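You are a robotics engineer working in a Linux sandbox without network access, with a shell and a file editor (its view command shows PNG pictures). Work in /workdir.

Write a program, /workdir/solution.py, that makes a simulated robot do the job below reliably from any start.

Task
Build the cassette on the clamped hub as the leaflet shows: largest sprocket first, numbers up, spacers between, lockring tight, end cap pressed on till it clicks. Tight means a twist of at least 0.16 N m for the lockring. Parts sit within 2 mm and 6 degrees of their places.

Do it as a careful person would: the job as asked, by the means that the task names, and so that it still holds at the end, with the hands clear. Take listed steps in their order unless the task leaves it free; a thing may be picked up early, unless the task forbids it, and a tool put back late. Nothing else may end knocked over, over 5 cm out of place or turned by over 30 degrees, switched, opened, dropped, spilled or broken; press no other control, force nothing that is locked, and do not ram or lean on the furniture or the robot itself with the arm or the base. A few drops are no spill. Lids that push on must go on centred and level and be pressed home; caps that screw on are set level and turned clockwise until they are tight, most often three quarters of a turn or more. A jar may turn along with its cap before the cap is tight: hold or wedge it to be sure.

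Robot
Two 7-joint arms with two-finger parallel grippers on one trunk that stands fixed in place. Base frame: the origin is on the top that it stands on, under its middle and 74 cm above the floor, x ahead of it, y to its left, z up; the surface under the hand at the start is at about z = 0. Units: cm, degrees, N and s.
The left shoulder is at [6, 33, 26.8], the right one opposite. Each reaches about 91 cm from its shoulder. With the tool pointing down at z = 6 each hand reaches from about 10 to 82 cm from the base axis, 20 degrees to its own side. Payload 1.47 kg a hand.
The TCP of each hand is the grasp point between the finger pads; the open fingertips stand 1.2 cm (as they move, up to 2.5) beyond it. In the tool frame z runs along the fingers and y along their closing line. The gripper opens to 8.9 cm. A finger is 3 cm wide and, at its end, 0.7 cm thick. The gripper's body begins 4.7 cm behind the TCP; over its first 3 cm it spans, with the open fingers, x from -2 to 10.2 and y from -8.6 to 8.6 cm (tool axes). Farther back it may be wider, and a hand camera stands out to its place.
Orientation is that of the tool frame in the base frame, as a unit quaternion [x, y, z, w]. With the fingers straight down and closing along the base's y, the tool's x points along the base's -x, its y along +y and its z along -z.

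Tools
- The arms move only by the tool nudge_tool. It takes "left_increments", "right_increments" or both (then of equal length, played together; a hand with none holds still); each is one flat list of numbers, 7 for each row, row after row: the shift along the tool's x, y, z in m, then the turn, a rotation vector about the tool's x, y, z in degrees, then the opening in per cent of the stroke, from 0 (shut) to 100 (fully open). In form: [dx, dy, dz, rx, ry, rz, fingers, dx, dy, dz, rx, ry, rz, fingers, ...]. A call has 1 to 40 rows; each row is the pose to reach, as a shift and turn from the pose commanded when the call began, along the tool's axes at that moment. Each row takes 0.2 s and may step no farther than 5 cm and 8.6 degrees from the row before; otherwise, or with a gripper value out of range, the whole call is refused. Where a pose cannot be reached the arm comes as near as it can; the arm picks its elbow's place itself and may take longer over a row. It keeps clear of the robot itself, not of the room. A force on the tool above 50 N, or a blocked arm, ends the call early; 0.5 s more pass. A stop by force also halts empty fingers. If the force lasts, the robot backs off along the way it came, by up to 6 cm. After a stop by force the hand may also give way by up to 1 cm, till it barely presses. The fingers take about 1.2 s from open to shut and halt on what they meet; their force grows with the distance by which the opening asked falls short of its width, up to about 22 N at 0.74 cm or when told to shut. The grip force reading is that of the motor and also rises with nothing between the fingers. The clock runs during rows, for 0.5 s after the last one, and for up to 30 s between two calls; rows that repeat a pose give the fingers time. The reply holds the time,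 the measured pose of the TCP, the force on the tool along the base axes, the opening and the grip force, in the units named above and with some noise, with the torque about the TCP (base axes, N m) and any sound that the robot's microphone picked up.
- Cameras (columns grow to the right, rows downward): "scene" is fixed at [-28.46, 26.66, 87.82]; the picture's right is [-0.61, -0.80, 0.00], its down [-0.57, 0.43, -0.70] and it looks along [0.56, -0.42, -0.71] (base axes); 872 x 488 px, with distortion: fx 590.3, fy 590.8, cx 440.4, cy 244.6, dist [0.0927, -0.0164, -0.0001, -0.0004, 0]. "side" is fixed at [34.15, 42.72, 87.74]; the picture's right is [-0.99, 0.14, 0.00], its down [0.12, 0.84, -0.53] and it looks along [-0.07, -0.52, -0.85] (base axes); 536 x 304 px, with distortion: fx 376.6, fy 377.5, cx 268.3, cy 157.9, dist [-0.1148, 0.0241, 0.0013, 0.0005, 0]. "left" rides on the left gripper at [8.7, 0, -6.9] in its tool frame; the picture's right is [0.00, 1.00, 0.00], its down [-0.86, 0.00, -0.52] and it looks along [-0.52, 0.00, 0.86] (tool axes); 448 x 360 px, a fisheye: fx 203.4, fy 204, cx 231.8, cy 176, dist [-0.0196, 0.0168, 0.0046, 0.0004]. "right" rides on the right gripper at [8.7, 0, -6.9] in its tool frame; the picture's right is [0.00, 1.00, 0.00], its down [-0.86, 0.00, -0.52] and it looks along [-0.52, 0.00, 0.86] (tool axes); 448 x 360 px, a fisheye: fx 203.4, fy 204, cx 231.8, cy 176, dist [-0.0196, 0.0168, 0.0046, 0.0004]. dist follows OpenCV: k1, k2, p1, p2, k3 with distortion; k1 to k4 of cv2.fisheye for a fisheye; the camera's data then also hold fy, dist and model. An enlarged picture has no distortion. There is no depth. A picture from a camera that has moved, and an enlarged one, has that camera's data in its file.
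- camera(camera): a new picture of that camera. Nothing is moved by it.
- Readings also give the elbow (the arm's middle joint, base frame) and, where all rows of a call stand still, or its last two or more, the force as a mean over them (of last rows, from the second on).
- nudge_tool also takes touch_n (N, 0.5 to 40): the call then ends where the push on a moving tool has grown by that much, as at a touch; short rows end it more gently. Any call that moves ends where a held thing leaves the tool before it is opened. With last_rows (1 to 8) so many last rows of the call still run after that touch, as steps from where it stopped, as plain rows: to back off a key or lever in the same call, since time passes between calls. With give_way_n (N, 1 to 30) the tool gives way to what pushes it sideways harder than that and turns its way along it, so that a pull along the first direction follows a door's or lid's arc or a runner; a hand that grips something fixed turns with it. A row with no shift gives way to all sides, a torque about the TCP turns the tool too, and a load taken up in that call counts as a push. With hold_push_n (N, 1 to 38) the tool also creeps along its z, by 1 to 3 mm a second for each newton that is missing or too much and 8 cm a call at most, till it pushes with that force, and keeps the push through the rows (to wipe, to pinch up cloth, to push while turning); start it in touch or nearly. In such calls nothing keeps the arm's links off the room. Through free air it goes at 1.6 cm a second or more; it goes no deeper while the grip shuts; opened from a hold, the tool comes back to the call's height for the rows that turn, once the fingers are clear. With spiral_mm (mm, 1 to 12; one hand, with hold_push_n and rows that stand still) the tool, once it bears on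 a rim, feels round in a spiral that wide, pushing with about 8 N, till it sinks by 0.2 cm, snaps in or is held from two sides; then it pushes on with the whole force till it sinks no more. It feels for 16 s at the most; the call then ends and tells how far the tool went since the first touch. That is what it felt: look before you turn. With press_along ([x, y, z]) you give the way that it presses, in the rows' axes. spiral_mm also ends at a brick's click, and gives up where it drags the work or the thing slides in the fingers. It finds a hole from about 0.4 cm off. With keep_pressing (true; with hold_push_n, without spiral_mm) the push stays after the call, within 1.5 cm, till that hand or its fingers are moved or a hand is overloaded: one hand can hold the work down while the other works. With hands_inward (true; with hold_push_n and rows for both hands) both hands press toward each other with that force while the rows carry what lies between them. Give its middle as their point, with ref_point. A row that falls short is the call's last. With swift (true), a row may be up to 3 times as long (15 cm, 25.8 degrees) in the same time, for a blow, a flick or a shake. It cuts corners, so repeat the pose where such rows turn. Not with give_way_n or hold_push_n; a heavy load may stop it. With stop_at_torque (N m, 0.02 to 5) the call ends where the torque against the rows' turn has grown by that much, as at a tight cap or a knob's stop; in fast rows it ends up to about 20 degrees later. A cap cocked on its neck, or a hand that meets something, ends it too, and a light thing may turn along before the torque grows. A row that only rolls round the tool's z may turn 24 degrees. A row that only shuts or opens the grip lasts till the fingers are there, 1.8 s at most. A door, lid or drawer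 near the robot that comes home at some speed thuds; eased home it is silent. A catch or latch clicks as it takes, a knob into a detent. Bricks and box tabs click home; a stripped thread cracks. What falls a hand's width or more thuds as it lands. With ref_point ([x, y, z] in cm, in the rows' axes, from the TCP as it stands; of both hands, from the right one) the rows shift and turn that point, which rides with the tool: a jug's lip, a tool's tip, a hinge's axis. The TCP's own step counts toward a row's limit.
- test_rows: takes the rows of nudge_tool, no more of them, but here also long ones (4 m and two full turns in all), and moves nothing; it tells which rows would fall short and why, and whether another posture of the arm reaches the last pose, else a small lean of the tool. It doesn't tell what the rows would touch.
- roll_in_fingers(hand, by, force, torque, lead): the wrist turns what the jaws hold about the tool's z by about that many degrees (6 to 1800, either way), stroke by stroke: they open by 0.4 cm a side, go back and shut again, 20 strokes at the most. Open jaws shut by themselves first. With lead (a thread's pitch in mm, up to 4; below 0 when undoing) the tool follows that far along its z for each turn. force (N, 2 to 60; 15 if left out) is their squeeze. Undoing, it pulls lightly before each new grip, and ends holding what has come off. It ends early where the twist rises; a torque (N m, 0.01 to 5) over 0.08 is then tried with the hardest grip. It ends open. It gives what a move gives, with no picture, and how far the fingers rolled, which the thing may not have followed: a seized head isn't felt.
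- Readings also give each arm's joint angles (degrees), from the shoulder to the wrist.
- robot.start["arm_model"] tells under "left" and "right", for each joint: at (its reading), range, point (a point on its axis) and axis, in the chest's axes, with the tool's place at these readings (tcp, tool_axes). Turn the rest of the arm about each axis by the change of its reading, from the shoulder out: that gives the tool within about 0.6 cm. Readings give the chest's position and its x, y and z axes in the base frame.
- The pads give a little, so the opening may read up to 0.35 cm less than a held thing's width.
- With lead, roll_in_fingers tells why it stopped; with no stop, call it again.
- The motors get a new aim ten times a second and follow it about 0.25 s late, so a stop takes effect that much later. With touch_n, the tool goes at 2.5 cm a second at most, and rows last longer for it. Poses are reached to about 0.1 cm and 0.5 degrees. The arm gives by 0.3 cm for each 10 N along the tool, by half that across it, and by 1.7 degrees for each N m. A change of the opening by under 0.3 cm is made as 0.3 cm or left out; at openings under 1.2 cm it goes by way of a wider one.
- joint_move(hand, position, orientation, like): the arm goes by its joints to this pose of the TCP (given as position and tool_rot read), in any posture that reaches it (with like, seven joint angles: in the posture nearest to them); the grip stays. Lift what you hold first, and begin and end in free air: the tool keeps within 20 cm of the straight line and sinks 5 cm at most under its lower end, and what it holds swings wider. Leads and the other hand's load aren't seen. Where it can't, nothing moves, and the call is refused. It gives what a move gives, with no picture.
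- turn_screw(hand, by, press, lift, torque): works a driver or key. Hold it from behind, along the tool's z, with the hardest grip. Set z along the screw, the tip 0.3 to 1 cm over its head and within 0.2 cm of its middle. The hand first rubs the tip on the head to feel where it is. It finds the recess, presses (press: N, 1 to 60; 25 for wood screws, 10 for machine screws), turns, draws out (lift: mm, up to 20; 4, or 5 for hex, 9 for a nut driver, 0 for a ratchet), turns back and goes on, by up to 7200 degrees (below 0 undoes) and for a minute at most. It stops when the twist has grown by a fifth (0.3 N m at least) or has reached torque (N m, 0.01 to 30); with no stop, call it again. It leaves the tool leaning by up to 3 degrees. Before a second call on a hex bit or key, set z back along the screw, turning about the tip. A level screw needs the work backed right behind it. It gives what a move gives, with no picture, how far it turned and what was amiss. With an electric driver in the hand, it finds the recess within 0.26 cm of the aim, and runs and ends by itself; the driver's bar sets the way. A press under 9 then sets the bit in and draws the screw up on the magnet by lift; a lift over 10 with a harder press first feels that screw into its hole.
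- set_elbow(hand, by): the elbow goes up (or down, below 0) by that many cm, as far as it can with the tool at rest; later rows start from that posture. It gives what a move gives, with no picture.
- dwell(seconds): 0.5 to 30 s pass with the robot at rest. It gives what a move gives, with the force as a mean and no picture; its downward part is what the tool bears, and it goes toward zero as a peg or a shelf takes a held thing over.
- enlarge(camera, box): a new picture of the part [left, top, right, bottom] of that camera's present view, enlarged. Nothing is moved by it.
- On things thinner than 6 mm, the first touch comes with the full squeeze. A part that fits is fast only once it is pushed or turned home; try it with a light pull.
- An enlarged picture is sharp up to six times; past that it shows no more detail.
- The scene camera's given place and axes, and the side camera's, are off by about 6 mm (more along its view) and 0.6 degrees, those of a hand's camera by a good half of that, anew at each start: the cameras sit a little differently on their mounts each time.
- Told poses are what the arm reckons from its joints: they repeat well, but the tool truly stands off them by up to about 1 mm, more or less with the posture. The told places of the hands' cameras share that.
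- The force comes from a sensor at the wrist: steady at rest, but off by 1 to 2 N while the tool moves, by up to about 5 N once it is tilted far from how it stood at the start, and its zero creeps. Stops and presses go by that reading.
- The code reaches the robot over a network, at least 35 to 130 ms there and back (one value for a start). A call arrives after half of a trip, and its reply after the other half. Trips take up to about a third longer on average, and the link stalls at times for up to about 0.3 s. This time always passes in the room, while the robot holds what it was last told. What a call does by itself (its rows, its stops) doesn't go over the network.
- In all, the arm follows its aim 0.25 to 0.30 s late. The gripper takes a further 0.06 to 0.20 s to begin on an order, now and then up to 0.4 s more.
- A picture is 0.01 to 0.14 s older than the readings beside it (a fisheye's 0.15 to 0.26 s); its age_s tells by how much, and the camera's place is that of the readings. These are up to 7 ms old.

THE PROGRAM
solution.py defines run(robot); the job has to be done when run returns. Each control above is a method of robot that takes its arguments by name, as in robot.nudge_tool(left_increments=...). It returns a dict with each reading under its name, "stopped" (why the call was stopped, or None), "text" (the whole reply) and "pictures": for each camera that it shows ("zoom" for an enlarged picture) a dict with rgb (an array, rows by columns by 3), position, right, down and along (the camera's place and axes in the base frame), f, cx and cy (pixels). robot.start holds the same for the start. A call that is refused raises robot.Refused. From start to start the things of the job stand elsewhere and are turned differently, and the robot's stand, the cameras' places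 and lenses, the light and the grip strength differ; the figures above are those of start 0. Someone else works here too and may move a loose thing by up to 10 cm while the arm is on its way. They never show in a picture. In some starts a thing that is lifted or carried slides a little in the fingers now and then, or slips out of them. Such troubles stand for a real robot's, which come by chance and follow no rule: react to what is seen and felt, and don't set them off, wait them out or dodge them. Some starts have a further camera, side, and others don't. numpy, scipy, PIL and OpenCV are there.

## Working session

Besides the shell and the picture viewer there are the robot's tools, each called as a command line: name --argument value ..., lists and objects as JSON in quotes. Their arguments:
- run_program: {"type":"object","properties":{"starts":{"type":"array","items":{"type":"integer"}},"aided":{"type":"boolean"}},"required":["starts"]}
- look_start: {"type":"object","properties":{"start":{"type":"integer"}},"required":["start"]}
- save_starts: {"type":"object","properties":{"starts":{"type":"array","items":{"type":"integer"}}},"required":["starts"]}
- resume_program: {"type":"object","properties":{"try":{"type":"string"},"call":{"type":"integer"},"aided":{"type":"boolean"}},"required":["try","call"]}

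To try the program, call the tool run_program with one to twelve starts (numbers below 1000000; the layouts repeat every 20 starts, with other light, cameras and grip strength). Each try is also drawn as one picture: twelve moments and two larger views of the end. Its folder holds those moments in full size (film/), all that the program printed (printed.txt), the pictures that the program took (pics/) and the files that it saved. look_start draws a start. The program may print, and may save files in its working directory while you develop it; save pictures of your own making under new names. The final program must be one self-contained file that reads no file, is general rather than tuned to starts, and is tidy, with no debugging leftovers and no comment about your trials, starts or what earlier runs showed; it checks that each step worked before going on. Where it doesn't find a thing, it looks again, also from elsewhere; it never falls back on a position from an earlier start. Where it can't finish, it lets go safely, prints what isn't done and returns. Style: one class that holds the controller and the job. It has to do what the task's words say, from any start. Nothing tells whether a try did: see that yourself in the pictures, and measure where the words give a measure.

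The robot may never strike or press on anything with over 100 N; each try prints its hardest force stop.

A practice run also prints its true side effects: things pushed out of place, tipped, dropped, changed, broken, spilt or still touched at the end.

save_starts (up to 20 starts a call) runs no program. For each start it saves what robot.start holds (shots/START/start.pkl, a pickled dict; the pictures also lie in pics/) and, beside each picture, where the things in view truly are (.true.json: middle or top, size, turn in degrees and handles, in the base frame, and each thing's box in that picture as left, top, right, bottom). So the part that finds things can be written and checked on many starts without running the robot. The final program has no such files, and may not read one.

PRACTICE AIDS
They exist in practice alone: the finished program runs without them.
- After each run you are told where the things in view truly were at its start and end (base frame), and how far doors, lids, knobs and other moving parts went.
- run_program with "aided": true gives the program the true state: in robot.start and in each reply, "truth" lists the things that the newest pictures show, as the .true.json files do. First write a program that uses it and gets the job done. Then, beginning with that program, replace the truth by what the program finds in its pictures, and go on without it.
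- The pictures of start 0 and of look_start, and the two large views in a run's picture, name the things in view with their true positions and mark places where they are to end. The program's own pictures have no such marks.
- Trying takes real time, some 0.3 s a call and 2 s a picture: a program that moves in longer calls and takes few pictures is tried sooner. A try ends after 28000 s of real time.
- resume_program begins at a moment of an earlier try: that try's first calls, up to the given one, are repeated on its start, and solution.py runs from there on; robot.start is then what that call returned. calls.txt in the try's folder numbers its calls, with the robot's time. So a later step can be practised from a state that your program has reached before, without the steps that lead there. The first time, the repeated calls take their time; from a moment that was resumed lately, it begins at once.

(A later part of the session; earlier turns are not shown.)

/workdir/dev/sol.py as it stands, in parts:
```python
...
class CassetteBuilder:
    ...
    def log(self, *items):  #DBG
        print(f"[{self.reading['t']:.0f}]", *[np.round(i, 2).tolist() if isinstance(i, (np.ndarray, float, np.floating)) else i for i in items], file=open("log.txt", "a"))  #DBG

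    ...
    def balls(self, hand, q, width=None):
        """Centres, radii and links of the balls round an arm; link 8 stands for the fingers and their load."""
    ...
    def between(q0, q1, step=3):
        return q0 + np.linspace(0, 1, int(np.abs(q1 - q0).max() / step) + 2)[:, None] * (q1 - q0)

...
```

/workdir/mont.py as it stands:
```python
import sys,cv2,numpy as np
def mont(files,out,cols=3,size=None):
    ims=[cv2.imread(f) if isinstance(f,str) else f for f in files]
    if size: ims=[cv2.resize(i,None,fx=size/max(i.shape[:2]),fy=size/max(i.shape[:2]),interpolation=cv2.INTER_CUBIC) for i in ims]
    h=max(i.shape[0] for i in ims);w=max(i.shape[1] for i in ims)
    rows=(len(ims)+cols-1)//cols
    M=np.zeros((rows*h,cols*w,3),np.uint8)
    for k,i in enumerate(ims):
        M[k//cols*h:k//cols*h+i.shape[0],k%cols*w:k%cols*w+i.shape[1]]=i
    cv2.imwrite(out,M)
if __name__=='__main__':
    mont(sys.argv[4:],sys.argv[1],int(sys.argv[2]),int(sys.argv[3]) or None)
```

View /workdir/v/b.png

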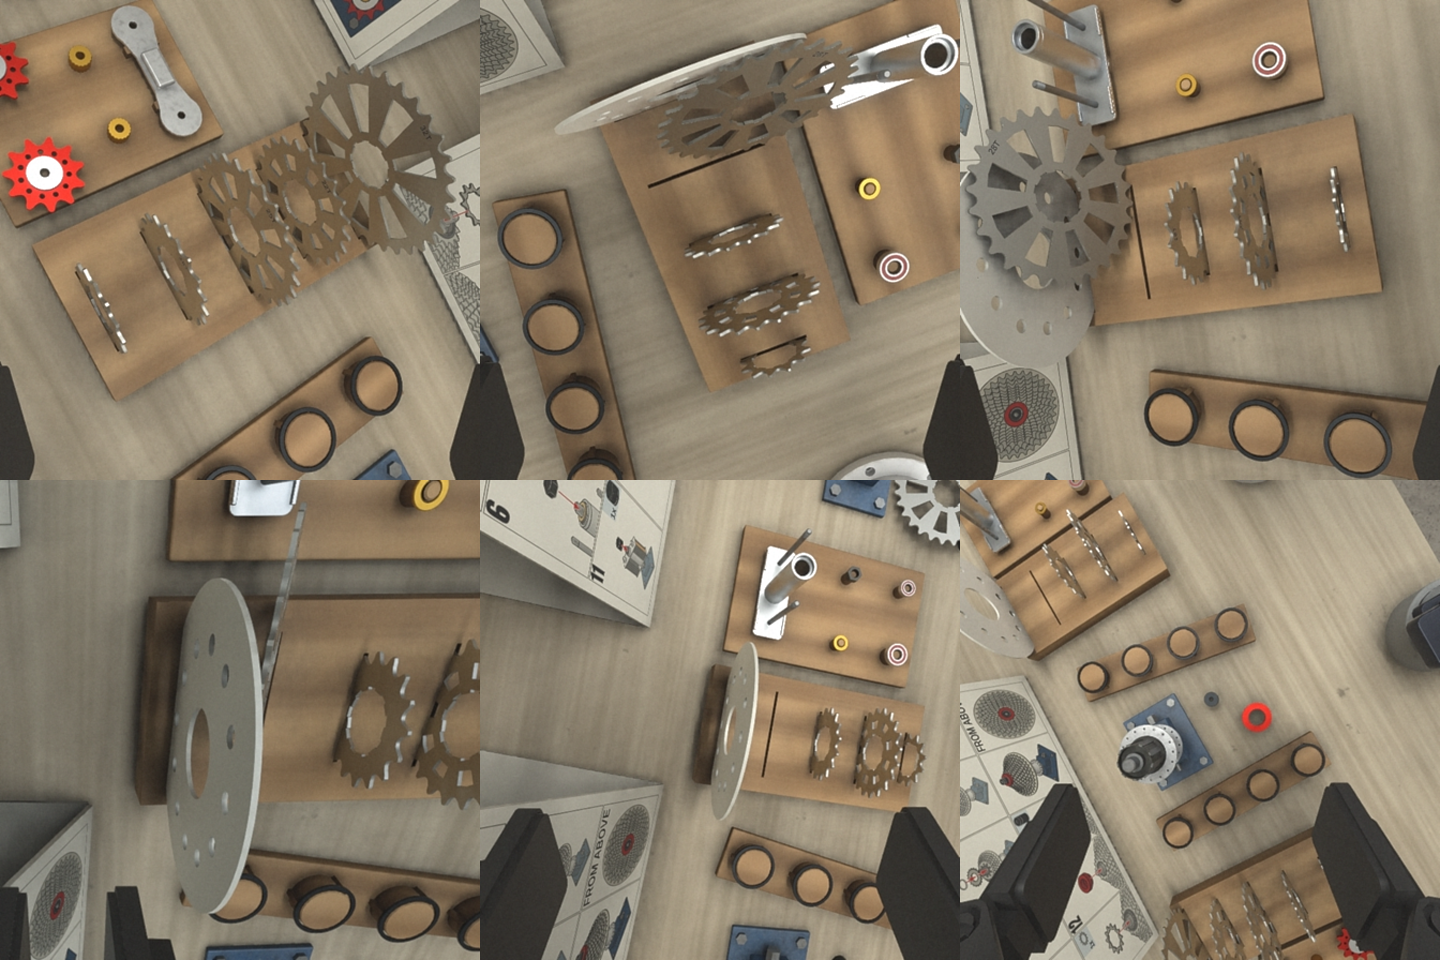

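```bash
cd /workdir && grep -nE 'TROUBLE|ODD|stray|lying|LOST|STEP|standing|rack|hold' runs/052_start297/log.txt | grep -v 'STEP spacer' | cut -c1-170 | head -120
```

```text
1:[0] STEP survey
42:[45] rack [28.75, 24.9, 2.0] -0.99 0.42
43:[45] rack [29.46, 25.01, 2.0] -1.66 0.47
55:[60] rack [29.9, -25.18, 2.0] -8.33 0.06
56:[60] rack [29.97, -22.67, 2.0] 1.29 0.05
57:[60] racked [8, 6, 3, 4, 1, 7, 9, 5, 0, 2] [1.49, 1.42, 1.4, 1.45, 1.51, 0.93, 1.25, 0.99, 0.85, 0.87]
58:[60] STEP spoke guard
63:[66] hold 0 right (0, 1)
64:[66] standing 0 [35.62, -27.51, 7.5] [1.04, -1.65, -0.19] [0.18, 0.73, 1.44] [-7.05, -56.87, 57.43] 0.26
65:[66] TROUBLE spoke guard the plate is not in its slot
67:[68] STEP spoke guard
76:[80] stray 0 [51.38, -18.33, 6.22] 62.21 0.16
84:[102] stray 0 [39.42, -30.33, 7.92] 86.51 0.37
105:[134] rack [28.75, 24.91, 2.0] -1.66 0.45
106:[134] rack [29.46, 24.87, 2.0] -1.82 0.45
115:[143] rack [28.67, -25.59, 2.0] -22.46 0.39
116:[143] rack [30.87, -26.63, 2.0] -22.3 0.47
117:[143] racked [8, 6, 3, 4, 1, 9, 5, 7, 2, 0] [1.5, 1.39, 1.45, 1.45, 1.52, 1.58, 1.38, 1.43, 1.35, 1.2]
124:[153] hold 0 right (-10, 1)
125:[153] standing 0 [39.64, -30.46, 7.7] [0.22, -0.13, -0.23] [-0.61, -1.28, -1.34] [-4.8, -0.22, -101.28] 0.59
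175:[227] STEP 32-tooth sprocket
182:[238] hold 1 right (-20, 1)
183:[238] standing 1 [38.99, 24.66, 7.29] [-0.01, 0.09, -0.01] [-0.0, -0.36, 0.15] [-0.16, -0.02, 0.01] 0.78
248:[315] STEP 28-tooth sprocket
254:[322] hold 2 right (10, 1)
255:[322] standing 2 [35.96, -27.48, 6.5] [0.75, 0.93, 0.01] [-0.27, -1.09, 2.67] [-1.02, 4.72, 0.3] 0.1
256:[322] TROUBLE 28-tooth sprocket the plate is not in its slot
258:[324] STEP 28-tooth sprocket
267:[337] stray 2 [50.45, -21.72, 4.49] 58.2 0.13
275:[360] stray 2 [50.3, -34.95, 4.45] 61.53 0.07
283:[382] stray 2 [50.57, -22.17, 4.71] 58.94 0.1
291:[405] stray 2 [24.73, -10.91, 2.18] 25.71 0.14
299:[427] stray 2 [30.78, 1.03, 11.54] 1.44 0.17
307:[450] stray 2 [30.48, -21.33, 6.06] 90.75 0.29
315:[474] stray 2 [50.58, 12.05, 4.7] 61.17 0.1
323:[496] stray 2 [25.05, 36.13, 1.69] 3.39 0.09
345:[526] rack [28.76, 25.16, 2.0] -1.81 0.48
346:[526] rack [28.75, 25.2, 2.0] -1.75 0.48
357:[541] rack [25.53, -20.97, 2.0] -3.51 0.5
358:[541] rack [26.26, -21.04, 2.0] -3.15 0.48
359:[541] racked [3, 4, 6, 9, 5, 7, 2, 8] [1.29, 1.4, 1.33, 1.57, 1.36, 1.47, 1.25, 1.44]
366:[553] hold 2 left (0, 1)
367:[553] standing 2 [30.49, -21.12, 6.47] [-0.45, 0.17, -0.02] [0.01, 0.18, -4.01] [3.87, -2.48, 0.04] 0.72
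432:[626] STEP 25-tooth sprocket
437:[631] hold 3 right (0, -1)
438:[631] standing 3 [29.3, 25.0, 5.82] [0.71, -0.17, -0.06] [-0.0, -0.28, 0.12] [-0.12, -0.17, 0.0] 0.78
503:[706] STEP 22-tooth sprocket
510:[716] hold 4 right (0, -1)
511:[716] standing 4 [34.09, 24.86, 5.23] [0.69, -0.16, -0.04] [-0.01, -0.28, 0.08] [-0.08, -0.07, 0.0] 0.74
576:[788] STEP 20-tooth sprocket
582:[795] hold 5 right (20, -1)
583:[795] standing 5 [21.15, -20.74, 4.86] [-0.09, 0.02, -0.02] [-0.03, 0.11, -1.95] [1.94, -0.25, -0.03] 0.81
650:[873] STEP 18-tooth sprocket
656:[880] hold 6 left (0, 1)
657:[880] standing 6 [40.67, 23.16, 4.18] [2.47, -1.71, -0.29] [0.66, -0.96, 7.06] [3.19, 57.18, 59.38] 0.19
658:[880] TROUBLE 18-tooth sprocket the plate is not in its slot
660:[883] STEP 18-tooth sprocket
668:[893] stray 6 [49.73, 11.16, 3.85] 64.14 0.18
676:[912] stray 6 [49.74, 10.52, 2.93] 65.51 0.11
684:[931] stray 6 [49.6, 10.8, 3.2] 63.71 0.15
692:[949] stray 6 [32.61, 35.95, 1.41] 32.92 0.14
700:[970] stray 6 [49.69, 12.8, 3.15] 62.39 0.14
708:[991] stray 6 [30.86, 1.18, 13.11] 6.88 0.21
716:[1014] stray 6 [49.14, -37.63, 3.1] 67.0 0.16
724:[1034] stray 6 [9.48, -33.78, 1.72] 28.69 0.08
745:[1064] rack [28.78, 24.88, 2.0] -1.74 0.47
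746:[1064] rack [28.81, 24.86, 2.0] -1.84 0.48
757:[1080] rack [25.55, -21.09, 2.0] -3.23 0.5
758:[1080] rack [26.27, -21.06, 2.0] -3.09 0.53
759:[1080] racked [6, 9, 7, 8] [1.32, 1.59, 1.46, 1.42]
765:[1088] hold 6 left (0, 1)
766:[1088] standing 6 [39.38, 23.77, 4.61] [1.13, -0.79, 0.14] [0.9, -1.62, 8.44] [-8.09, 13.52, 2.52] 0.2
767:[1088] TROUBLE 18-tooth sprocket the plate is not in its slot
769:[1090] STEP 18-tooth sprocket
777:[1099] stray 6 [24.61, 24.96, 5.11] 82.04 0.29
785:[1118] stray 6 [49.72, 38.09, 3.49] 56.4 0.13
793:[1136] stray 6 [30.65, 1.45, 13.01] 2.24 0.18
801:[1155] stray 6 [31.32, 35.56, 1.55] 35.55 0.09
809:[1174] stray 6 [32.29, 3.77, 12.17] 25.93 0.17
817:[1199] stray 6 [30.79, 1.2, 12.99] 2.16 0.23
825:[1224] stray 6 [49.87, -6.94, 3.46] 57.09 0.12
833:[1243] stray 6 [30.62, -11.03, 2.01] 41.7 0.1
854:[1273] rack [28.84, 25.08, 2.0] -1.81 0.48
855:[1273] rack [28.87, 25.06, 2.0] -1.72 0.5
864:[1281] rack [21.67, -14.79, 2.0] 7.13 0.36
865:[1281] rack [21.07, -14.75, 2.0] 7.15 0.36
866:[1281] racked [8, 6, 9, 7] [1.32, 1.26, 1.24, 1.37]
874:[1295] hold 6 right (0, -1)
875:[1295] standing 6 [24.44, 25.16, 4.44] [0.61, -0.05, -0.03] [0.0, -0.12, 0.15] [-0.16, -0.24, 0.01] 0.77
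946:[1376] STEP 16-tooth sprocket
952:[1382] hold 7 left (0, -1)
953:[1382] standing 7 [39.23, 26.0, 3.84] [0.93, 1.22, -0.24] [0.84, 0.43, 7.9] [-2.99, 42.79, 19.56] 0.18
954:[1382] TROUBLE 16-tooth sprocket the plate is not in its slot
956:[1385] STEP 16-tooth sprocket
964:[1394] stray 7 [49.2, 11.95, 2.51] 65.07 0.21
972:[1411] stray 7 [50.0, 38.08, 3.21] 68.79 0.16
980:[1428] stray 7 [22.45, 34.86, 0.85] 15.78 0.22
988:[1446] stray 7 [22.27, 34.18, 1.72] 8.07 0.2
996:[1463] stray 7 [30.92, 0.59, 14.25] 17.38 0.17
1004:[1482] stray 7 [29.84, 0.73, 15.11] 31.77 0.23
1012:[1503] stray 7 [49.64, -13.22, 3.06] 56.17 0.11
1020:[1522] stray 7 [25.85, -20.82, 4.13] 90.72 0.33
1041:[1549] rack [30.94, 25.03, 2.0] -1.08 0.25
1042:[1549] rack [31.14, 25.05, 2.0] -1.04 0.3
1051:[1556] rack [21.61, -14.71, 2.0] 7.07 0.3
1052:[1556] rack [21.1, -14.66, 2.0] 7.18 0.36
1053:[1556] racked [8, 7, 9] [1.27, 0.92, 1.0]
1058:[1562] hold 7 left (10, -1)
1059:[1562] standing 7 [16.33, -16.87, 4.05] [0.25, -1.57, -0.02] [0.15, -0.13, 2.42] [-2.65, 1.69, 0.17] 0.22
1060:[1562] TROUBLE 16-tooth sprocket the plate is not in its slot
1064:[1569] STEP 16-tooth sprocket
1072:[1579] stray 7 [25.75, -21.11, 4.81] 90.06 0.31
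1081:[1602] stray 7 [25.99, -20.86, 4.04] 89.35 0.36
1103:[1636] rack [29.18, 25.01, 2.0] -0.92 0.28
1104:[1636] rack [29.35, 25.0, 2.0] -1.19 0.39
1113:[1644] rack [21.69, -14.79, 2.0] 7.15 0.33
1114:[1644] rack [21.09, -14.73, 2.0] 7.13 0.36
1115:[1644] racked [8, 9, 7] [1.52, 1.33, 1.48]
1120:[1649] hold 7 left (20, 1)
1121:[1649] standing 7 [25.92, -20.91, 4.03] [-0.07, -0.05, -0.01] [0.02, 0.43, 0.83] [-2.54, -40.19, 107.28] 0.71
```

```bash
cd /workdir && awk '/STEP spacer 8/{f=1} f' runs/052_start289/log.txt | grep -vE ' jm | send ' | cut -c1-210 | head -130
```

```text
[839] STEP spacer 8
[839] ease 0
[843] glide left [25.55, 46.69, 44.29] err [-0.06, -0.01, -0.01] w 5.08 F [-0.3, 0.2, -0.1]  []
[848] glide left [16.07, 18.75, 10.75] err [0.01, 0.03, -0.01] w 5.08 F [-0.7, 0.9, 0.1]  []
[848] glide left [15.58, 21.53, 7.92] err [-0.08, 0.01, 0.01] w 5.08 F [-0.7, 0.9, 0.3]  []
[850] take pegged spacer left 45 100 [15.07, 25.44, 3.01] [0.16, 0.16, 0.16] 1.0
[850] glide left [15.73, 21.69, 8.09] err [-0.03, 0.03, -0.05] w 5.08 F [-1.0, 1.1, -0.2]  []
[851] glide left [15.24, 24.48, 5.26] err [-0.04, 0.01, 0.07] w 5.08 F [-1.1, 0.9, 0.1]  []
[853] glide left [15.24, 24.48, 5.26] err [-0.02, 0.01, 0.09] w 4.05 F [-0.6, 1.0, 1.2]  []
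[854] glide left [15.24, 24.48, 6.26] err [-0.03, -0.01, 0.0] w 0.0 F [-0.8, 0.8, -0.1] stopped in row 3 (left hand): the held thing left the tool; the comman []
[855] LOST left [15.21, 24.47, 6.26] 0.0 stopped in row 3 (left hand): the held thing left the tool; the commanded pose is now the measured one 
[855] TROUBLE spacer 8 the left hand has lost its part
[855] glide left [15.94, 20.3, 10.52] err [-0.03, 0.03, -0.01] w 1.6 F [-0.6, 0.8, 0.1]  []
[859] STEP spacer 8
[859] glide left [25.55, 46.69, 44.29] err [-0.01, 0.03, -0.02] w 8.87 F [-0.4, 0.1, 0.0]  []
[863] glide left [21.38, 7.14, 29.59] err [-0.02, 0.03, -0.05] w 8.87 F [-0.9, -0.2, 0.3]  []
[864] glide left [21.38, 7.14, 29.59] err [-0.02, 0.03, -0.05] w 8.87 F [-1.0, 0.0, 0.3]  []
[867] glide left [18.78, 20.65, 18.15] err [-0.02, -0.01, 0.03] w 8.87 F [-0.4, 1.0, 0.1]  []
[867] glide left [18.78, 20.65, 18.15] err [-0.02, -0.01, 0.02] w 8.87 F [-0.6, 0.9, 0.0]  []
[869] glide left [22.1, 20.07, 17.22] err [0.01, 0.05, -0.03] w 8.87 F [-0.7, 0.9, 0.2]  []
[870] glide left [18.22, 17.2, 18.31] err [-0.02, 0.05, 0.02] w 8.87 F [-0.4, 0.8, -0.1]  []
[872] stray spacer [14.74, 25.66, 2.57] 35.26 0.7300000190734863
[872] ease 0
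[872] glide left [18.22, 17.2, 18.31] err [-0.01, 0.06, 0.01] w 5.08 F [-0.6, 0.9, -0.1]  []
[886] glide left [17.47, 24.39, 12.27] err [-0.0, -0.01, -0.05] w 5.08 F [-0.3, 0.8, 0.0]  []
[887] glide left [16.73, 24.96, 8.39] err [-0.03, 0.06, 0.02] w 5.08 F [-0.6, 0.6, 0.3]  []
[888] take spacer left -25 191.16 [16.03, 26.11, 1.56] [1.29, 0.45, -1.01] 0.15
[888] take spacer left -25 191.16 [15.55, 25.53, 2.89] [0.81, -0.13, 0.32] 0.18
[888] take spacer left -25 191.16 [14.57, 24.8, 4.6] [-0.18, -0.85, 2.02] 0.2
[888] take spacer left -25 191.16 [14.78, 26.04, 1.31] [0.04, 0.38, -1.26] 0.2
[888] take spacer left -25 191.16 [15.31, 26.72, -0.32] [0.57, 1.07, -2.89] 0.14
[888] TROUBLE spacer 8 the spacer is not where it was seen
[898] STEP spacer 8
[898] glide left [25.55, 46.69, 44.29] err [0.01, 0.02, -0.01] w 8.87 F [-0.4, 0.1, 0.0]  []
[903] glide left [27.97, 25.18, 29.19] err [0.0, -0.01, -0.04] w 8.87 F [-0.4, -0.9, -0.5]  []
[904] glide left [27.97, 25.18, 29.19] err [0.0, -0.01, -0.03] w 8.87 F [-0.3, -0.8, -0.4]  []
[906] glide left [27.91, 4.26, 30.32] err [-0.03, 0.02, 0.02] w 8.87 F [-0.2, -0.3, -0.3]  []
[907] glide left [27.91, 4.26, 30.32] err [-0.02, 0.02, 0.03] w 8.87 F [-0.3, -0.4, -0.2]  []
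[910] glide left [22.51, 19.11, 22.51] err [0.02, 0.05, -0.03] w 8.87 F [0.0, 0.4, -0.8]  []
[911] glide left [22.51, 19.11, 22.51] err [0.02, 0.05, -0.03] w 8.87 F [0.0, 0.3, -0.3]  []
[914] glide left [23.13, 24.47, 16.93] err [0.02, 0.03, 0.01] w 8.87 F [0.1, 1.8, -0.8]  []
[915] glide left [23.13, 24.47, 16.93] err [0.02, 0.03, 0.01] w 8.87 F [0.0, 1.6, -0.7]  []
[916] glide left [23.13, 27.97, 16.93] err [-0.02, 0.05, -0.01] w 8.87 F [-0.1, 1.7, -0.8]  []
[917] glide left [26.5, 24.47, 15.99] err [0.02, 0.04, -0.04] w 8.87 F [0.1, 1.7, -0.9]  []
[919] stray spacer [14.5, 25.69, 2.3] 4.36 0.6600000262260437
[919] glide left [26.5, 24.47, 15.99] err [0.01, 0.05, -0.04] w 8.87 F [0.1, 1.7, -1.0]  []
[926] glide left [8.26, 20.65, 18.88] err [-0.0, -0.06, -0.02] w 8.87 F [-1.0, -0.4, 0.6]  []
[927] glide left [8.26, 20.65, 18.88] err [-0.0, -0.06, -0.02] w 8.87 F [-0.9, -0.6, 0.5]  []
[928] glide left [11.38, 21.2, 20.38] err [-0.03, 0.06, 0.0] w 8.87 F [-1.0, -0.5, 0.6]  []
[930] glide left [8.76, 17.19, 19.12] err [-0.02, -0.01, 0.02] w 8.87 F [-0.9, -0.6, 0.8]  []
[931] stray spacer [14.97, 25.8, 2.3] 3.34 0.6299999952316284
[931] glide left [8.76, 17.19, 19.12] err [-0.01, -0.0, 0.03] w 8.87 F [-1.0, -0.3, 0.7]  []
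[937] glide left [22.68, 34.31, 17.59] err [-0.0, -0.01, -0.0] w 8.87 F [0.0, -0.2, -0.5]  []
[938] glide left [22.68, 34.31, 17.59] err [-0.0, -0.01, -0.0] w 8.87 F [0.0, 0.0, -0.4]  []
[939] glide left [19.65, 36.06, 17.59] err [-0.03, 0.0, -0.02] w 8.87 F [-0.1, 0.0, -0.5]  []
[940] glide left [24.43, 37.34, 17.59] err [-0.02, 0.03, -0.03] w 8.87 F [-0.3, 0.1, -0.5]  []
[942] stray spacer [14.55, 25.38, 2.25] 3.64 0.5899999737739563
[942] glide left [24.43, 37.34, 17.59] err [-0.03, 0.03, -0.03] w 8.87 F [-0.1, -0.1, -0.5]  []
[949] glide left [24.62, 10.95, 17.59] err [0.03, 0.08, -0.02] w 8.87 F [0.2, 1.6, -0.5]  []
[950] glide left [24.62, 10.95, 17.59] err [0.04, 0.08, -0.02] w 8.87 F [0.0, 1.7, -0.8]  []
[951] glide left [24.62, 14.45, 17.59] err [0.07, -0.0, -0.01] w 8.87 F [-0.1, 1.5, -0.8]  []
[953] glide left [28.12, 10.95, 17.59] err [0.05, -0.02, -0.04] w 8.87 F [0.0, 1.2, -0.6]  []
[954] stray spacer [14.16, 25.91, 0.89] 34.23 0.27000001072883606
[954] glide left [28.12, 10.95, 17.59] err [0.04, -0.01, -0.03] w 8.87 F [0.1, 1.5, -0.5]  []
[960] glide left [36.42, 34.76, 17.59] err [0.02, 0.02, 0.01] w 8.87 F [-0.1, -0.5, -0.4]  []
[961] glide left [36.42, 34.76, 17.59] err [0.02, 0.02, -0.0] w 8.87 F [-0.3, -0.5, -0.5]  []
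[962] glide left [32.97, 35.37, 17.59] err [0.03, -0.07, 0.02] w 8.87 F [-0.2, -0.6, -0.9]  []
[964] glide left [37.03, 38.21, 17.59] err [0.03, 0.02, -0.02] w 8.87 F [-0.4, -0.5, -0.4]  []
[965] stray spacer [47.84, 24.4, 1.68] 65.24 0.20000000298023224
[965] glide left [37.03, 38.21, 17.59] err [0.02, 0.01, -0.02] w 8.87 F [-0.4, -0.5, -0.4]  []
[970] glide left [37.68, 14.31, 17.59] err [0.02, -0.03, -0.01] w 8.87 F [-0.2, 0.2, -0.5]  []
[971] glide left [37.68, 14.31, 17.59] err [0.02, -0.02, -0.01] w 8.87 F [0.1, 0.3, -0.4]  []
[972] glide left [34.65, 16.06, 17.59] err [0.05, -0.05, -0.04] w 8.87 F [0.1, -0.1, -0.6]  []
[973] glide left [39.43, 17.34, 17.59] err [0.03, -0.02, -0.04] w 8.87 F [-0.1, -0.1, -0.7]  []
[975] stray spacer [47.4, 6.35, 1.72] 71.42 0.15000000596046448
[975] glide left [39.43, 17.34, 17.59] err [0.03, -0.02, -0.04] w 8.87 F [-0.2, -0.1, -0.7]  []
[981] glide left [24.39, -7.72, 17.59] err [0.06, -0.01, -0.03] w 8.87 F [0.4, 1.1, -0.5]  []
[983] glide left [24.39, -7.72, 17.59] err [-0.04, -0.04, -0.04] w 8.87 F [0.1, 1.3, -0.6]  []
[984] glide left [23.19, -4.43, 17.59] err [-0.06, 0.0, -0.03] w 8.87 F [0.2, 1.2, -0.6]  []
[986] glide left [27.68, -6.53, 17.59] err [0.0, 0.01, -0.0] w 8.87 F [-0.1, 1.1, -0.8]  []
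[987] stray spacer [23.5, -7.1, 0.79] 85.83 0.3499999940395355
[987] glide left [27.68, -6.53, 17.59] err [-0.01, 0.01, -0.01] w 8.87 F [0.0, 0.9, -0.8]  []
[992] glide left [39.39, -7.72, 17.59] err [-0.03, -0.02, -0.0] w 8.87 F [0.1, 1.1, -0.7]  []
[993] glide left [39.39, -7.72, 17.59] err [-0.03, -0.02, -0.0] w 8.87 F [0.1, 1.2, -0.6]  []
[994] glide left [38.19, -4.43, 17.59] err [-0.03, -0.02, -0.02] w 8.87 F [0.4, 1.0, -0.5]  []
[995] glide left [42.68, -6.53, 17.59] err [-0.02, 0.01, 0.01] w 8.87 F [0.0, 1.1, -0.6]  []
[997] stray spacer [25.92, -1.64, 2.66] 13.93 0.2800000011920929
[997] ease 0
[1004] glide right [25.55, -46.69, 44.29] err [0.02, 0.01, -0.04] w 5.2 F [0.5, -0.2, 0.3]  []
[1011] glide right [15.41, 20.5, 11.71] err [-0.03, -0.0, -0.0] w 5.2 F [0.6, 0.0, 0.3]  []
[1012] glide right [15.01, 22.76, 8.44] err [0.01, 0.03, -0.02] w 5.2 F [0.4, 0.2, 0.4]  []
[1013] take pegged spacer right -35 280 [14.85, 25.69, 2.66] [0.33, 0.13, -0.19] 0.5
[1013] take pegged spacer right -35 280 [16.06, 25.64, 3.87] [1.55, 0.08, 1.02] 0.06
[1013] take pegged spacer right -35 280 [14.73, 27.08, 4.87] [0.21, 1.52, 2.02] 0.06
[1013] take pegged spacer right -35 280 [14.81, 25.18, 1.64] [0.3, -0.38, -1.21] 0.21
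[1013] take pegged spacer right -35 280 [15.01, 27.6, 0.24] [0.49, 2.04, -2.61] 0.1
[1013] TROUBLE spacer 8 the pegged spacer is not where it was seen
[1018] STEP spacer 8
[1018] glide left [25.55, 46.69, 44.29] err [-0.03, 0.03, -0.01] w 8.87 F [-0.3, -0.1, 0.2]  []
[1023] glide left [22.51, 2.8, 22.51] err [-0.06, 0.02, -0.03] w 8.87 F [-0.4, 1.1, 0.1]  []
[1024] ease 0
[1028] glide right [25.55, -46.69, 44.29] err [-0.02, 0.02, -0.01] w 5.2 F [0.4, -0.1, 0.3]  []
[1035] test rows right hand would fall short: row 3, 4 (row 3: the arm would meet the robot's body; short by 0.8 cm and 0.0 degrees; another posture of the arm reaches the last pose)
[1035] station fails right [39.66, 49.78, 39.07, 77.41, 4.18, 72.88, 68.97] 326.27
[1038] test rows right hand would fall short: row 3, 4 (row 3: the arm would meet the robot's body; short by 1.0 cm and 0.0 degrees; another posture of the arm reaches the last pose)
[1038] station fails right [77.93, 45.07, -19.29, 74.88, 44.15, 84.3, 48.32] 340.9
[1047] test rows right hand would fall short: row 3, 4 (row 3: the arm would meet the robot's body; short by 0.7 cm and 0.0 degrees; another posture of the arm reaches the last pose)
[1047] station fails right [23.41, 92.02, 99.64, 73.44, -59.89, 93.48, 100.12] 351.41
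[1050] glide right [19.22, 23.72, 11.71] err [0.04, 0.02, 0.02] w 5.2 F [0.3, -0.2, 0.3]  []
[1050] glide right [17.07, 24.51, 8.44] err [0.0, 0.0, 0.0] w 5.2 F [0.4, -0.1, 0.3]  []
[1052] take pegged spacer right -35 340 [14.8, 25.56, 2.64] [0.41, 0.08, -0.21] 0.35
[1052] take pegged spacer right -35 340 [13.34, 24.71, 3.9] [-1.06, -0.77, 1.05] 0.02
[1052] take pegged spacer right -35 340 [16.32, 27.05, 4.83] [1.93, 1.57, 1.98] 0.19
[1052] take pegged spacer right -35 340 [15.28, 25.3, 1.55] [0.89, -0.18, -1.3] 0.19
[1052] take pegged spacer right -35 340 [13.75, 26.45, 0.24] [-0.64, 0.97, -2.61] 0.19
[1052] TROUBLE spacer 8 the pegged spacer is not where it was seen
[1052] glide right [20.3, 23.33, 13.35] err [0.06, -0.04, -0.02] w 5.2 F [0.2, 0.1, 0.2]  []
[1060] STEP spacer 8
[1060] glide left [25.55, 46.69, 44.29] err [-0.02, 0.0, -0.0] w 8.87 F [-0.4, 0.2, -0.2]  []
[1062] glide left [36.19, 14.31, 31.51] err [-0.03, 0.02, -0.03] w 8.87 F [0.0, 0.2, -0.5]  []
[1063] ease 0
[1063] glide left [36.19, 14.31, 31.51] err [-0.02, 0.02, -0.03] w 5.08 F [0.2, 0.3, -0.6]  []
[1070] glide left [15.46, 20.39, 11.71] err [0.02, -0.02, 0.05] w 5.08 F [-0.6, 0.8, -0.1]  []
[1070] glide left [15.06, 22.65, 8.44] err [-0.03, 0.04, 0.0] w 5.08 F [-0.4, 0.8, 0.3]  []
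[1072] take pegged spacer left -35 280 [14.66, 25.62, 2.76] [0.1, 0.17, -0.09] 0.52
[1072] take pegged spacer left -35 280 [15.22, 23.82, 3.83] [0.65, -1.63, 0.98] 0.17
[1072] take pegged spacer left -35 280 [14.65, 27.47, 4.9] [0.09, 2.02, 2.05] 0.06
[1072] take pegged spacer left -35 280 [14.55, 24.85, 1.5] [-0.02, -0.59, -1.35] 0.23
[1072] take pegged spacer left -35 280 [15.03, 27.55, 0.24] [0.47, 2.11, -2.61] 0.15
[1072] TROUBLE spacer 8 the pegged spacer is not where it was seen
```

```bash
cd /workdir && sed -n 1,52p runs/052_start292/log.txt | grep -v glide | cut -c1-150; cd runs/052_start292/pics && python3 ../../../mont.py ../../../v/b.png 3 480 007_zoom.png 012_zoom.png 018_zoom.png 024_zoom.png 033_zoom.png 037_zoom.png
```

```text
[0] STEP survey
[2] jm right [25.55, -46.69, 44.29] [-35.0, -40.0, 0.0, 115.0, 0.0, 105.0, 120.0] dq 1.0 None
[3] jm left [30.87, 12.0, 36.59] [33.38, -7.25, -4.81, 102.53, 14.92, 111.92, -149.0] dq 3.68 None
[5] jm left [25.55, 46.69, 44.29] [-35.0, -40.0, 0.0, 115.0, 0.0, 105.0, -120.0] dq 0.6 None
[7] jm right [26.33, -8.19, 36.59] [-25.79, -43.25, 62.62, 107.16, 7.86, 105.78, 107.09] dq 0.28 None
[10] jm right [33.31, -0.65, 23.59] [-38.56, -38.67, 86.86, 114.38, 8.7, 77.29, 101.75] dq 0.73 None
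[13] bare hub [35.71, -3.89, -0.44] 0.99
[13] jm right [33.77, -0.54, 23.59] [-39.9, -39.4, 87.34, 113.72, 9.37, 77.28, 100.89] dq 0.13 None
[14] bare hub [35.71, -3.89, -0.43] 1.0
[14] jm right [36.74, 7.45, 27.87] [-61.9, 11.81, 118.91, 119.07, -15.52, 52.0, 54.65] dq 3.1 None
[16] jm right [33.77, -7.24, 23.59] [-86.89, 59.77, 127.15, 156.24, -55.28, 45.46, 18.81] dq 0.73 None
[19] bare hub [35.7, -4.1, -0.44] 1.0
[19] calib right [-0.01, -0.15, -0.47, -0.08, 0.04, 0.13, 35.76, -4.0] -19.41 8 23
[19] jm right [39.7, -20.71, 14.24] [-81.97, 43.21, 97.24, 135.27, -23.13, 65.29, 8.38] dq 0.68 None
[21] jm right [44.51, -33.32, 18.93] [-77.64, 26.02, 67.69, 114.43, 9.53, 84.48, -2.54] dq 2.49 None
[22] jm right [25.55, -46.69, 44.29] [-35.0, -40.0, 0.0, 115.0, 0.0, 105.0, 19.3] dq 0.9 None
[24] jm left [38.67, -1.4, 23.59] [7.74, 7.21, 26.39, 110.86, 27.87, 73.88, -116.35] dq 5.11 None
[29] bare hub [36.05, -3.98, 0.17] 0.79
[29] jm left [32.07, -2.56, 23.59] [-11.6, -53.04, 66.83, 143.16, 47.41, 41.88, 5.16] dq 2.11 None
[33] bare hub [35.58, -4.04, 0.29] 0.8
[33] calib left [-0.08, -0.23, 0.24, 0.12, 0.28, 0.04, 35.83, -4.15] -19.97 8 21
[33] send {'left': 0, 'right': 0}
[34] jm left [38.09, 20.23, 28.93] [-21.26, -49.61, 35.66, 143.82, 26.99, 64.57, -0.95] dq 0.56 None
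[37] send {'left': 0, 'right': 0}
[38] jm left [24.5, 16.82, 27.62] [-8.01, -94.4, 57.48, 150.35, 25.88, 83.76, 80.71] dq 5.0 None
[41] rack [35.04, 20.93, 2.0] -0.13 0.47
[41] rack [35.69, 20.79, 2.0] -0.17 0.47
[41] send {'left': 0, 'right': 0}
[43] jm left [37.26, 22.71, 19.92] [-43.56, -59.45, 65.33, 143.62, 30.48, 68.97, 32.08] dq 2.35 None
[45] jm left [37.73, -26.71, 28.87] [-71.84, -53.84, 99.8, 71.49, 52.0, 75.28, 19.65] dq 0.6 None
[48] send {'left': 0, 'right': 0}
[49] jm left [26.2, -24.25, 28.5] [-46.66, -8.9, 116.04, 116.69, 10.68, 25.73, -41.26] dq 2.14 None
[52] rack [35.55, -29.01, 2.0] -0.14 0.42
[52] rack [35.69, -29.09, 2.0] -0.0 0.5
[52] racked [8, 6, 3, 4, 1, 9, 5, 7, 2, 0] [1.55, 1.49, 1.52, 1.47, 1.53, 1.62, 1.52, 1.58, 1.09, 1.22]
```

View /workdir/v/b.png

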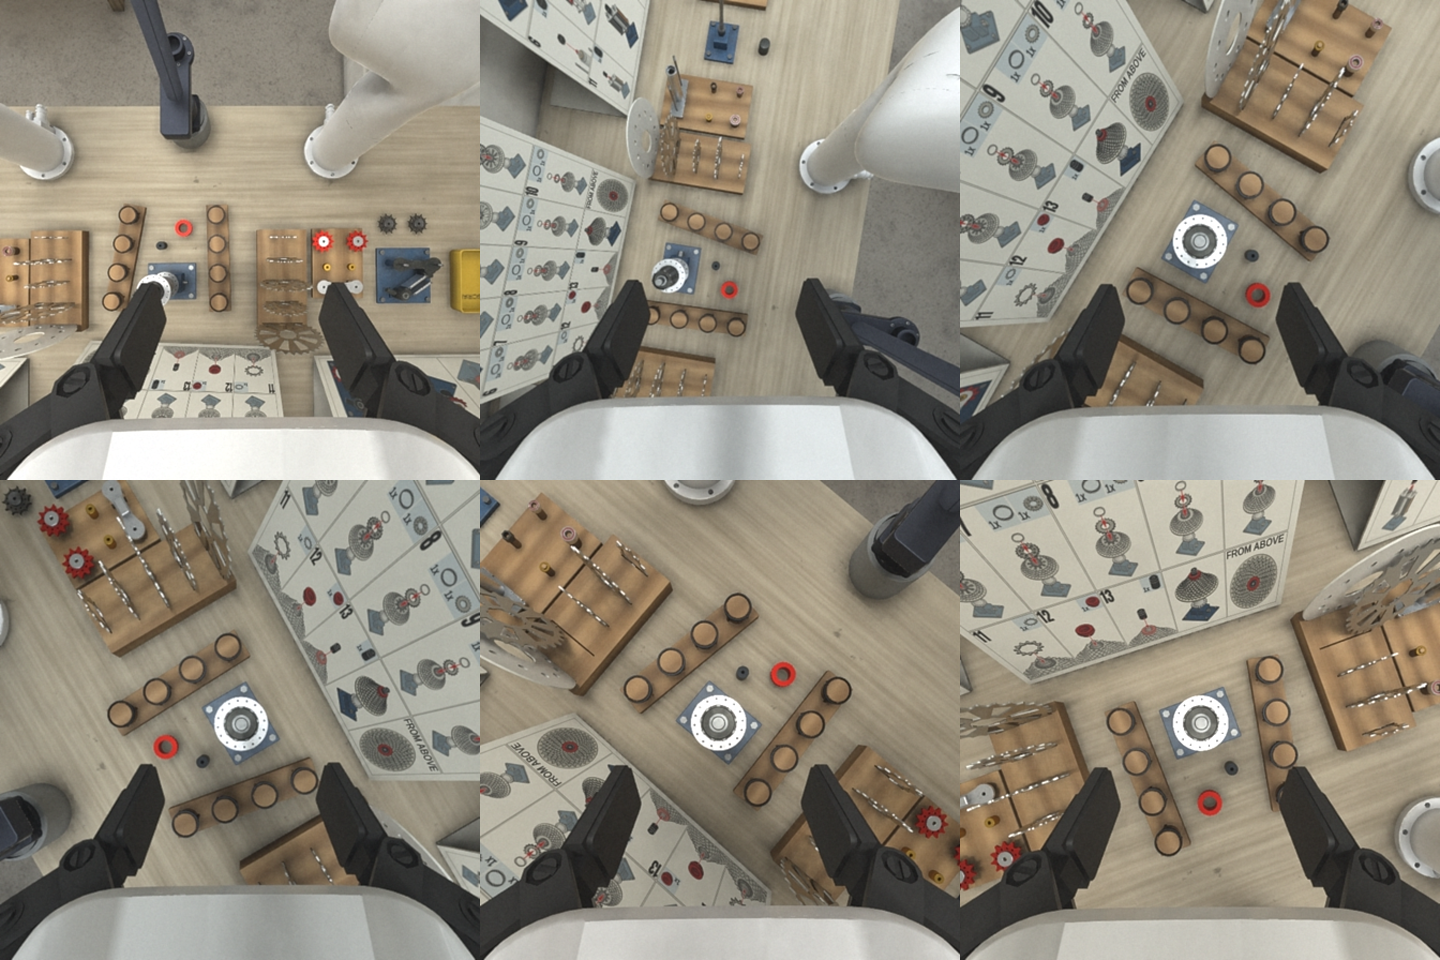

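```bash
cd /workdir && cat > dev/dips.py <<'EOF'
import sys,re,glob,ast,numpy as np
sys.path.insert(0,'/workdir/dev')
import sol
C=sol.CassetteBuilder
c=C.__new__(C); c.opening={'left':8.9,'right':8.9}; c.load={h:sol.NO_LOAD for h in sol.HANDS}
def low(h,q):
    cen,r,l=c.balls(h,q); m=l>=4
    return (cen[:,m,2]-r[m]).min(1)
for pat in sys.argv[1:]:
  for d in sorted(glob.glob(f'/workdir/runs/{pat}_*')):
    try: L=open(d+'/log.txt').read().split('\n')
    except: continue
    step='';out=[];grp=[];n=0
    def flush():
        global n
        if len(grp)>=2:
            n+=1
            h=grp[0][0]; lows=[low(h,c.between(a[1],b[1])).min() for a,b in zip(grp,grp[1:])]
            z=[low(h,g[1])[0] for g in grp]
            m=min(lows)
            if m<16 and m<z[-1]-1 and min(z[:-1])<z[-1]-1: out.append(f"{step[:6]}@{grp[0][2]}:{m:.0f}/{z[-1]:.0f}")
        grp.clear()
    for l in L:
        m=re.match(r'\[(\d+)\] jm (\w+) (\[.*?\]) (\[.*?\])',l)
        if m:
            if grp and grp[0][0]!=m[2]: flush()
            grp.append((m[2],np.array(ast.literal_eval(m[4])),m[1]))
        else:
            flush()
            if ' STEP ' in l: step=l.split('STEP ')[1]
    print(d[-12:],n,' '.join(out)[:230])
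EOF
python3 dev/dips.py 046 049 052
```

```text
046_start264 59 spoke @103:12/43 end ca@1166:7/9
046_start265 31 survey@22:12/43
046_start266 58 18-too@622:16/43 14-too@791:13/14
046_start267 53 
046_start268 32 survey@20:9/43 25-too@352:9/43
046_start269 57 25-too@333:12/43
046_start270 41 28-too@246:13/43 14-too@749:9/43
046_start271 37 18-too@549:13/43 16-too@636:16/43 end ca@1079:15/23
046_start272 49 32-too@144:15/43 25-too@314:13/43 22-too@397:10/43
046_start273 39 12-too@871:13/14 end ca@1168:14/23
046_start274 62 20-too@521:15/43 18-too@606:13/43 end ca@1226:12/23
046_start275 51 end ca@1118:15/23
049_start276 7 survey@20:9/43
049_start277 30 survey@19:7/43
049_start278 24 
049_start279 26 spoke @120:13/43 32-too@296:12/43 spacer@465:15/43
049_start280 31 survey@14:11/22 spoke @230:9/10 spacer@443:8/43
049_start281 19 
049_start282 29 spoke @240:15/43 spacer@574:13/43
049_start283 19 
049_start284 28 spoke @388:14/43 spacer@686:11/43
049_start285 22 survey@16:11/22 survey@21:7/43
049_start286 24 
049_start287 17 
052_start288 37 12-too@842:8/43
052_start289 94 spacer@358:16/21 20-too@487:9/43 spacer@1038:7/10 spacer@1072:13/43 spacer@1116:4/10 spacer@1124:6/10 spacer@1134:6/10 spacer@1155:8/43 spacer@1205:7/43 12-too@1281:9/43 lockri@1328:10/43 lockri@1359:7/43 lockri@1418:13/43 lockri@
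052_start290 40 spacer@445:12/21 20-too@460:12/43 16-too@664:16/43 lockri@897:13/43
052_start291 40 
052_start292 15 survey@19:11/43
052_start293 42 20-too@576:10/43 spacer@612:10/21 14-too@838:16/43 spacer@877:14/21 12-too@909:13/14
052_start294 59 spoke @106:15/43 14-too@799:13/14
052_start295 52 20-too@500:14/43 end ca@1156:8/23
052_start296 50 survey@14:9/20 survey@20:12/43 25-too@320:15/43 22-too@402:11/43 16-too@634:12/14
052_start297 55 survey@20:7/43
052_start298 57 
052_start299 37 spacer@404:8/11 12-too@796:7/43 end ca@1092:15/23
```

```bash
cd /workdir && sed -n 1,57p runs/052_start297/log.txt | grep -vE 'glide|send' | cut -c1-130; awk '/STEP lockring/{f=1} f' runs/052_start289/log.txt | grep -vE ' jm | send ' | cut -c1-250 | head -24;  awk '/STEP lockring/{f=1} f' runs/052_start290/log.txt | grep -vE ' jm | send ' | cut -c1-250 | head -22
```

```text
[0] STEP survey
[2] jm right [25.55, -46.69, 44.29] [-35.0, -40.0, 0.0, 115.0, 0.0, 105.0, 120.0] dq 0.8 None
[4] jm left [30.87, 12.0, 36.59] [33.38, -7.25, -4.81, 102.53, 14.92, 111.92, -149.0] dq 0.48 None
[6] jm left [25.55, 46.69, 44.29] [-35.0, -40.0, 0.0, 115.0, 0.0, 105.0, -120.0] dq 0.6 None
[8] jm right [26.33, -8.19, 36.59] [-25.78, -43.24, 62.62, 107.16, 7.85, 105.78, 107.11] dq 0.21 None
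[11] jm right [28.31, 4.35, 23.59] [-38.79, -42.22, 91.71, 106.91, 12.95, 83.93, 106.26] dq 0.88 None
[14] bare hub [30.47, 0.91, -0.14] 0.93
[14] jm right [28.53, 4.26, 23.59] [-38.99, -43.06, 91.22, 106.94, 13.66, 83.95, 105.38] dq 0.94 None
[16] bare hub [30.47, 0.9, -0.1] 0.91
[16] jm right [42.03, -1.24, 22.67] [-59.15, 10.82, 110.25, 123.62, -33.07, 56.65, 74.22] dq 1.53 None
[18] jm right [28.53, -2.44, 23.59] [-82.89, 52.1, 134.8, 157.66, -52.85, 40.64, 29.88] dq 1.75 None
[20] bare hub [30.99, 0.7, -0.15] 0.88
[20] calib right [-0.29, -0.1, -0.13, 0.04, -0.03, 0.08, 30.79, 0.95] -19.85 8 24
[20] jm right [26.6, -6.72, 14.55] [-69.2, 49.26, 119.35, 154.76, -49.32, 55.97, 33.25] dq 0.64 None
[22] jm right [39.05, -20.45, 9.45] [-65.72, 19.33, 95.37, 140.84, -39.2, 59.68, 33.17] dq 0.33 None
[24] jm right [36.16, -19.61, 9.93] [-50.0, 13.38, 86.88, 138.09, -33.48, 67.96, 36.63] dq 1.98 None
[25] jm right [31.94, -32.92, 20.71] [-38.88, -13.34, 70.77, 138.46, -28.12, 92.95, 49.32] dq 2.38 None
[26] jm right [25.55, -46.69, 44.29] [-35.0, -40.0, 0.0, 115.0, 0.0, 105.0, 31.2] dq 0.4 None
[28] jm left [33.43, 3.4, 23.59] [-3.32, -7.62, 33.03, 124.96, 34.11, 76.6, -123.58] dq 1.02 None
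[31] bare hub [30.64, 0.77, -0.46] 1.0
[31] jm left [26.83, 2.23, 23.59] [-2.93, -73.82, 60.23, 152.64, 56.14, 57.19, 0.7] dq 1.12 None
[35] bare hub [30.9, 0.91, -0.5] 0.88
[35] calib left [0.04, 0.13, -0.48, -0.09, 0.03, -0.13, 30.73, 0.92] 19.6 8 18
[37] jm left [32.08, 22.63, 28.85] [-29.44, -70.05, 41.18, 146.51, 29.22, 80.04, 11.4] dq 0.6 None
[40] jm left [24.13, 16.27, 27.58] [-12.85, -71.87, 48.14, 142.9, 23.35, 90.18, 105.26] dq 0.84 None
[43] jm left [21.69, 21.42, 29.0] [-13.78, -71.53, 43.93, 142.72, 14.98, 98.94, 130.24] dq 0.27 None
[45] rack [28.75, 24.9, 2.0] -0.99 0.42
[45] rack [29.46, 25.01, 2.0] -1.66 0.47
[47] jm left [34.0, -4.42, 21.63] [-52.13, -42.62, 96.64, 103.85, 18.35, 80.78, 78.5] dq 0.95 None
[49] jm left [30.35, -22.77, 28.93] [-64.16, -35.17, 117.38, 80.86, 17.34, 73.04, 56.61] dq 2.98 None
[51] jm left [43.73, 15.54, 45.33] [-48.85, -38.5, 57.15, 97.85, 10.0, 89.35, 55.0] dq 1.0 None
[53] jm left [25.55, 46.69, 44.29] [-35.0, -40.0, 0.0, 115.0, 0.0, 105.0, 55.0] dq 0.3 None
[56] jm right [20.19, -19.36, 28.93] [-9.21, -68.61, 45.76, 140.53, 14.59, 100.69, 137.06] dq 0.39 None
[60] rack [29.9, -25.18, 2.0] -8.33 0.06
[60] rack [29.97, -22.67, 2.0] 1.29 0.05
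[60] racked [8, 6, 3, 4, 1, 7, 9, 5, 0, 2] [1.49, 1.42, 1.4, 1.45, 1.51, 0.93, 1.25, 0.99, 0.85, 0.87]
[1302] STEP lockring
[1305] glide left [25.55, 46.69, 44.29] err [0.08, -0.02, -0.04] w 8.87 F [-0.3, -0.3, 0.4]  []
[1310] glide left [22.7, 7.14, 29.76] err [-0.02, -0.02, 0.01] w 8.87 F [-0.4, 0.2, 0.7]  []
[1310] loose lockring [([19.5, 11.0, 2.4], 0.98)]
[1310] ease 0
[1315] glide right [25.55, -46.69, 44.29] err [0.0, -0.03, 0.01] w 5.32 F [0.0, -0.1, 0.1]  []
[1322] glide right [15.96, 11.03, 10.48] err [-0.05, 0.01, 0.02] w 5.32 F [-0.1, 0.1, 0.2]  []
[1322] glide right [17.65, 11.03, 6.85] err [0.0, 0.06, -0.01] w 5.32 F [-0.1, 0.1, 0.3]  []
[1324] take lockring right -25 180 [19.53, 11.16, 1.38] [0.08, 0.13, -0.02] 0.88
[1324] glide right [17.73, 11.16, 6.83] err [-0.03, 0.05, -0.0] w 5.32 F [0.1, 0.0, 0.3]  []
[1325] glide right [19.42, 11.16, 3.21] err [-0.61, 0.02, 1.29] w 5.32 F [-0.4, -0.2, 1.2] stopped in row 2 (right hand): the force on the tool changed by as muc []
[1327] TROUBLE lockring the fingers met something on their way to the part
[1327] glide right [16.29, 11.19, 9.95] err [-0.06, -0.04, -0.06] w 5.32 F [0.1, -0.1, 0.2]  []
[1335] STEP lockring
[1335] glide left [25.55, 46.69, 44.29] err [-0.03, 0.02, 0.07] w 8.87 F [-0.4, -0.4, 0.3]  []
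[1338] glide left [30.23, 18.98, 30.23] err [0.02, 0.0, 0.01] w 8.87 F [-0.1, 1.1, -0.1]  []
[1339] loose lockring [([19.5, 10.8, 0.9], 0.9)]
[1339] ease 0
[1343] glide right [25.55, -46.69, 44.29] err [0.06, 0.04, -0.02] w 5.32 F [0.1, -0.1, 0.1]  []
[1353] glide right [16.04, 10.98, 10.48] err [-0.04, 0.06, 0.02] w 5.32 F [0.1, 0.3, 0.2]  []
[1354] glide right [17.73, 10.98, 6.85] err [-0.05, -0.03, -0.03] w 5.32 F [-0.1, 0.2, 0.0]  []
[1355] take lockring right -25 180 [19.59, 11.15, 1.35] [0.05, 0.16, -0.05] 0.85
[1355] glide right [17.78, 11.15, 6.8] err [-0.04, -0.03, 0.03] w 5.32 F [-0.1, 0.2, 0.2]  []
[1356] glide right [19.47, 11.15, 3.18] err [-0.65, 0.01, 1.26] w 5.32 F [0.0, 0.0, 1.4] stopped in row 2 (right hand): the force on the tool changed by as muc []
[876] STEP lockring
[879] glide left [25.55, 46.69, 44.29] err [0.01, -0.02, -0.02] w 8.88 F [-0.3, -0.1, -0.1]  []
[883] glide left [25.12, 2.59, 29.43] err [-0.01, 0.05, 0.04] w 8.88 F [-0.4, 0.2, 0.2]  []
[884] loose lockring [([21.5, 7.0, 1.8], 1.0)]
[884] ease 0
[884] glide left [25.12, 2.59, 29.43] err [-0.01, 0.03, 0.04] w 5.29 F [-0.2, 0.1, 0.1]  []
[890] glide left [21.41, 6.98, 10.82] err [-0.0, 0.06, -0.04] w 5.29 F [-0.3, -0.1, 0.1]  []
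[891] glide left [21.41, 6.98, 6.82] err [-0.04, 0.01, -0.03] w 5.29 F [-0.2, -0.1, 0.1]  []
[892] take lockring left 0 220 [21.36, 8.28, 1.46] [-0.06, 1.3, 0.06] 0.1
[892] take lockring left 0 220 [20.55, 8.73, 2.57] [-0.86, 1.75, 1.17] 0.1
[892] take lockring left 0 220 [19.75, 8.75, 3.48] [-1.66, 1.77, 2.08] 0.12
[892] take lockring left 0 220 [18.69, 8.13, 1.41] [-2.72, 1.15, 0.01] 0.71
[892] glide left [18.69, 8.13, 6.84] err [0.01, -0.01, -0.01] w 5.29 F [-0.2, 0.0, 0.1]  []
[893] glide left [18.69, 8.13, 2.84] err [0.04, -0.03, 0.76] w 5.32 F [0.0, 0.1, 1.6] stopped in row 2 (left hand): the force on the tool changed by as much []
[895] TROUBLE lockring the fingers met something on their way to the part
[895] glide left [18.76, 8.09, 9.6] err [-0.09, 0.02, 0.02] w 5.29 F [-0.2, 0.0, -0.2]  []
[902] STEP lockring
[902] glide left [25.55, 46.69, 44.29] err [-0.04, 0.0, 0.01] w 8.88 F [0.0, 0.1, -0.2]  []
[906] glide left [31.61, 20.17, 29.12] err [-0.01, -0.02, -0.03] w 8.88 F [-0.1, -0.1, 0.2]  []
[906] loose lockring [([14.0, 9.6, 0.6], 1.0)]
[906] ease 0
[906] glide left [31.61, 20.17, 29.12] err [-0.01, -0.02, -0.03] w 5.29 F [-0.2, -0.1, 0.0]  []
```

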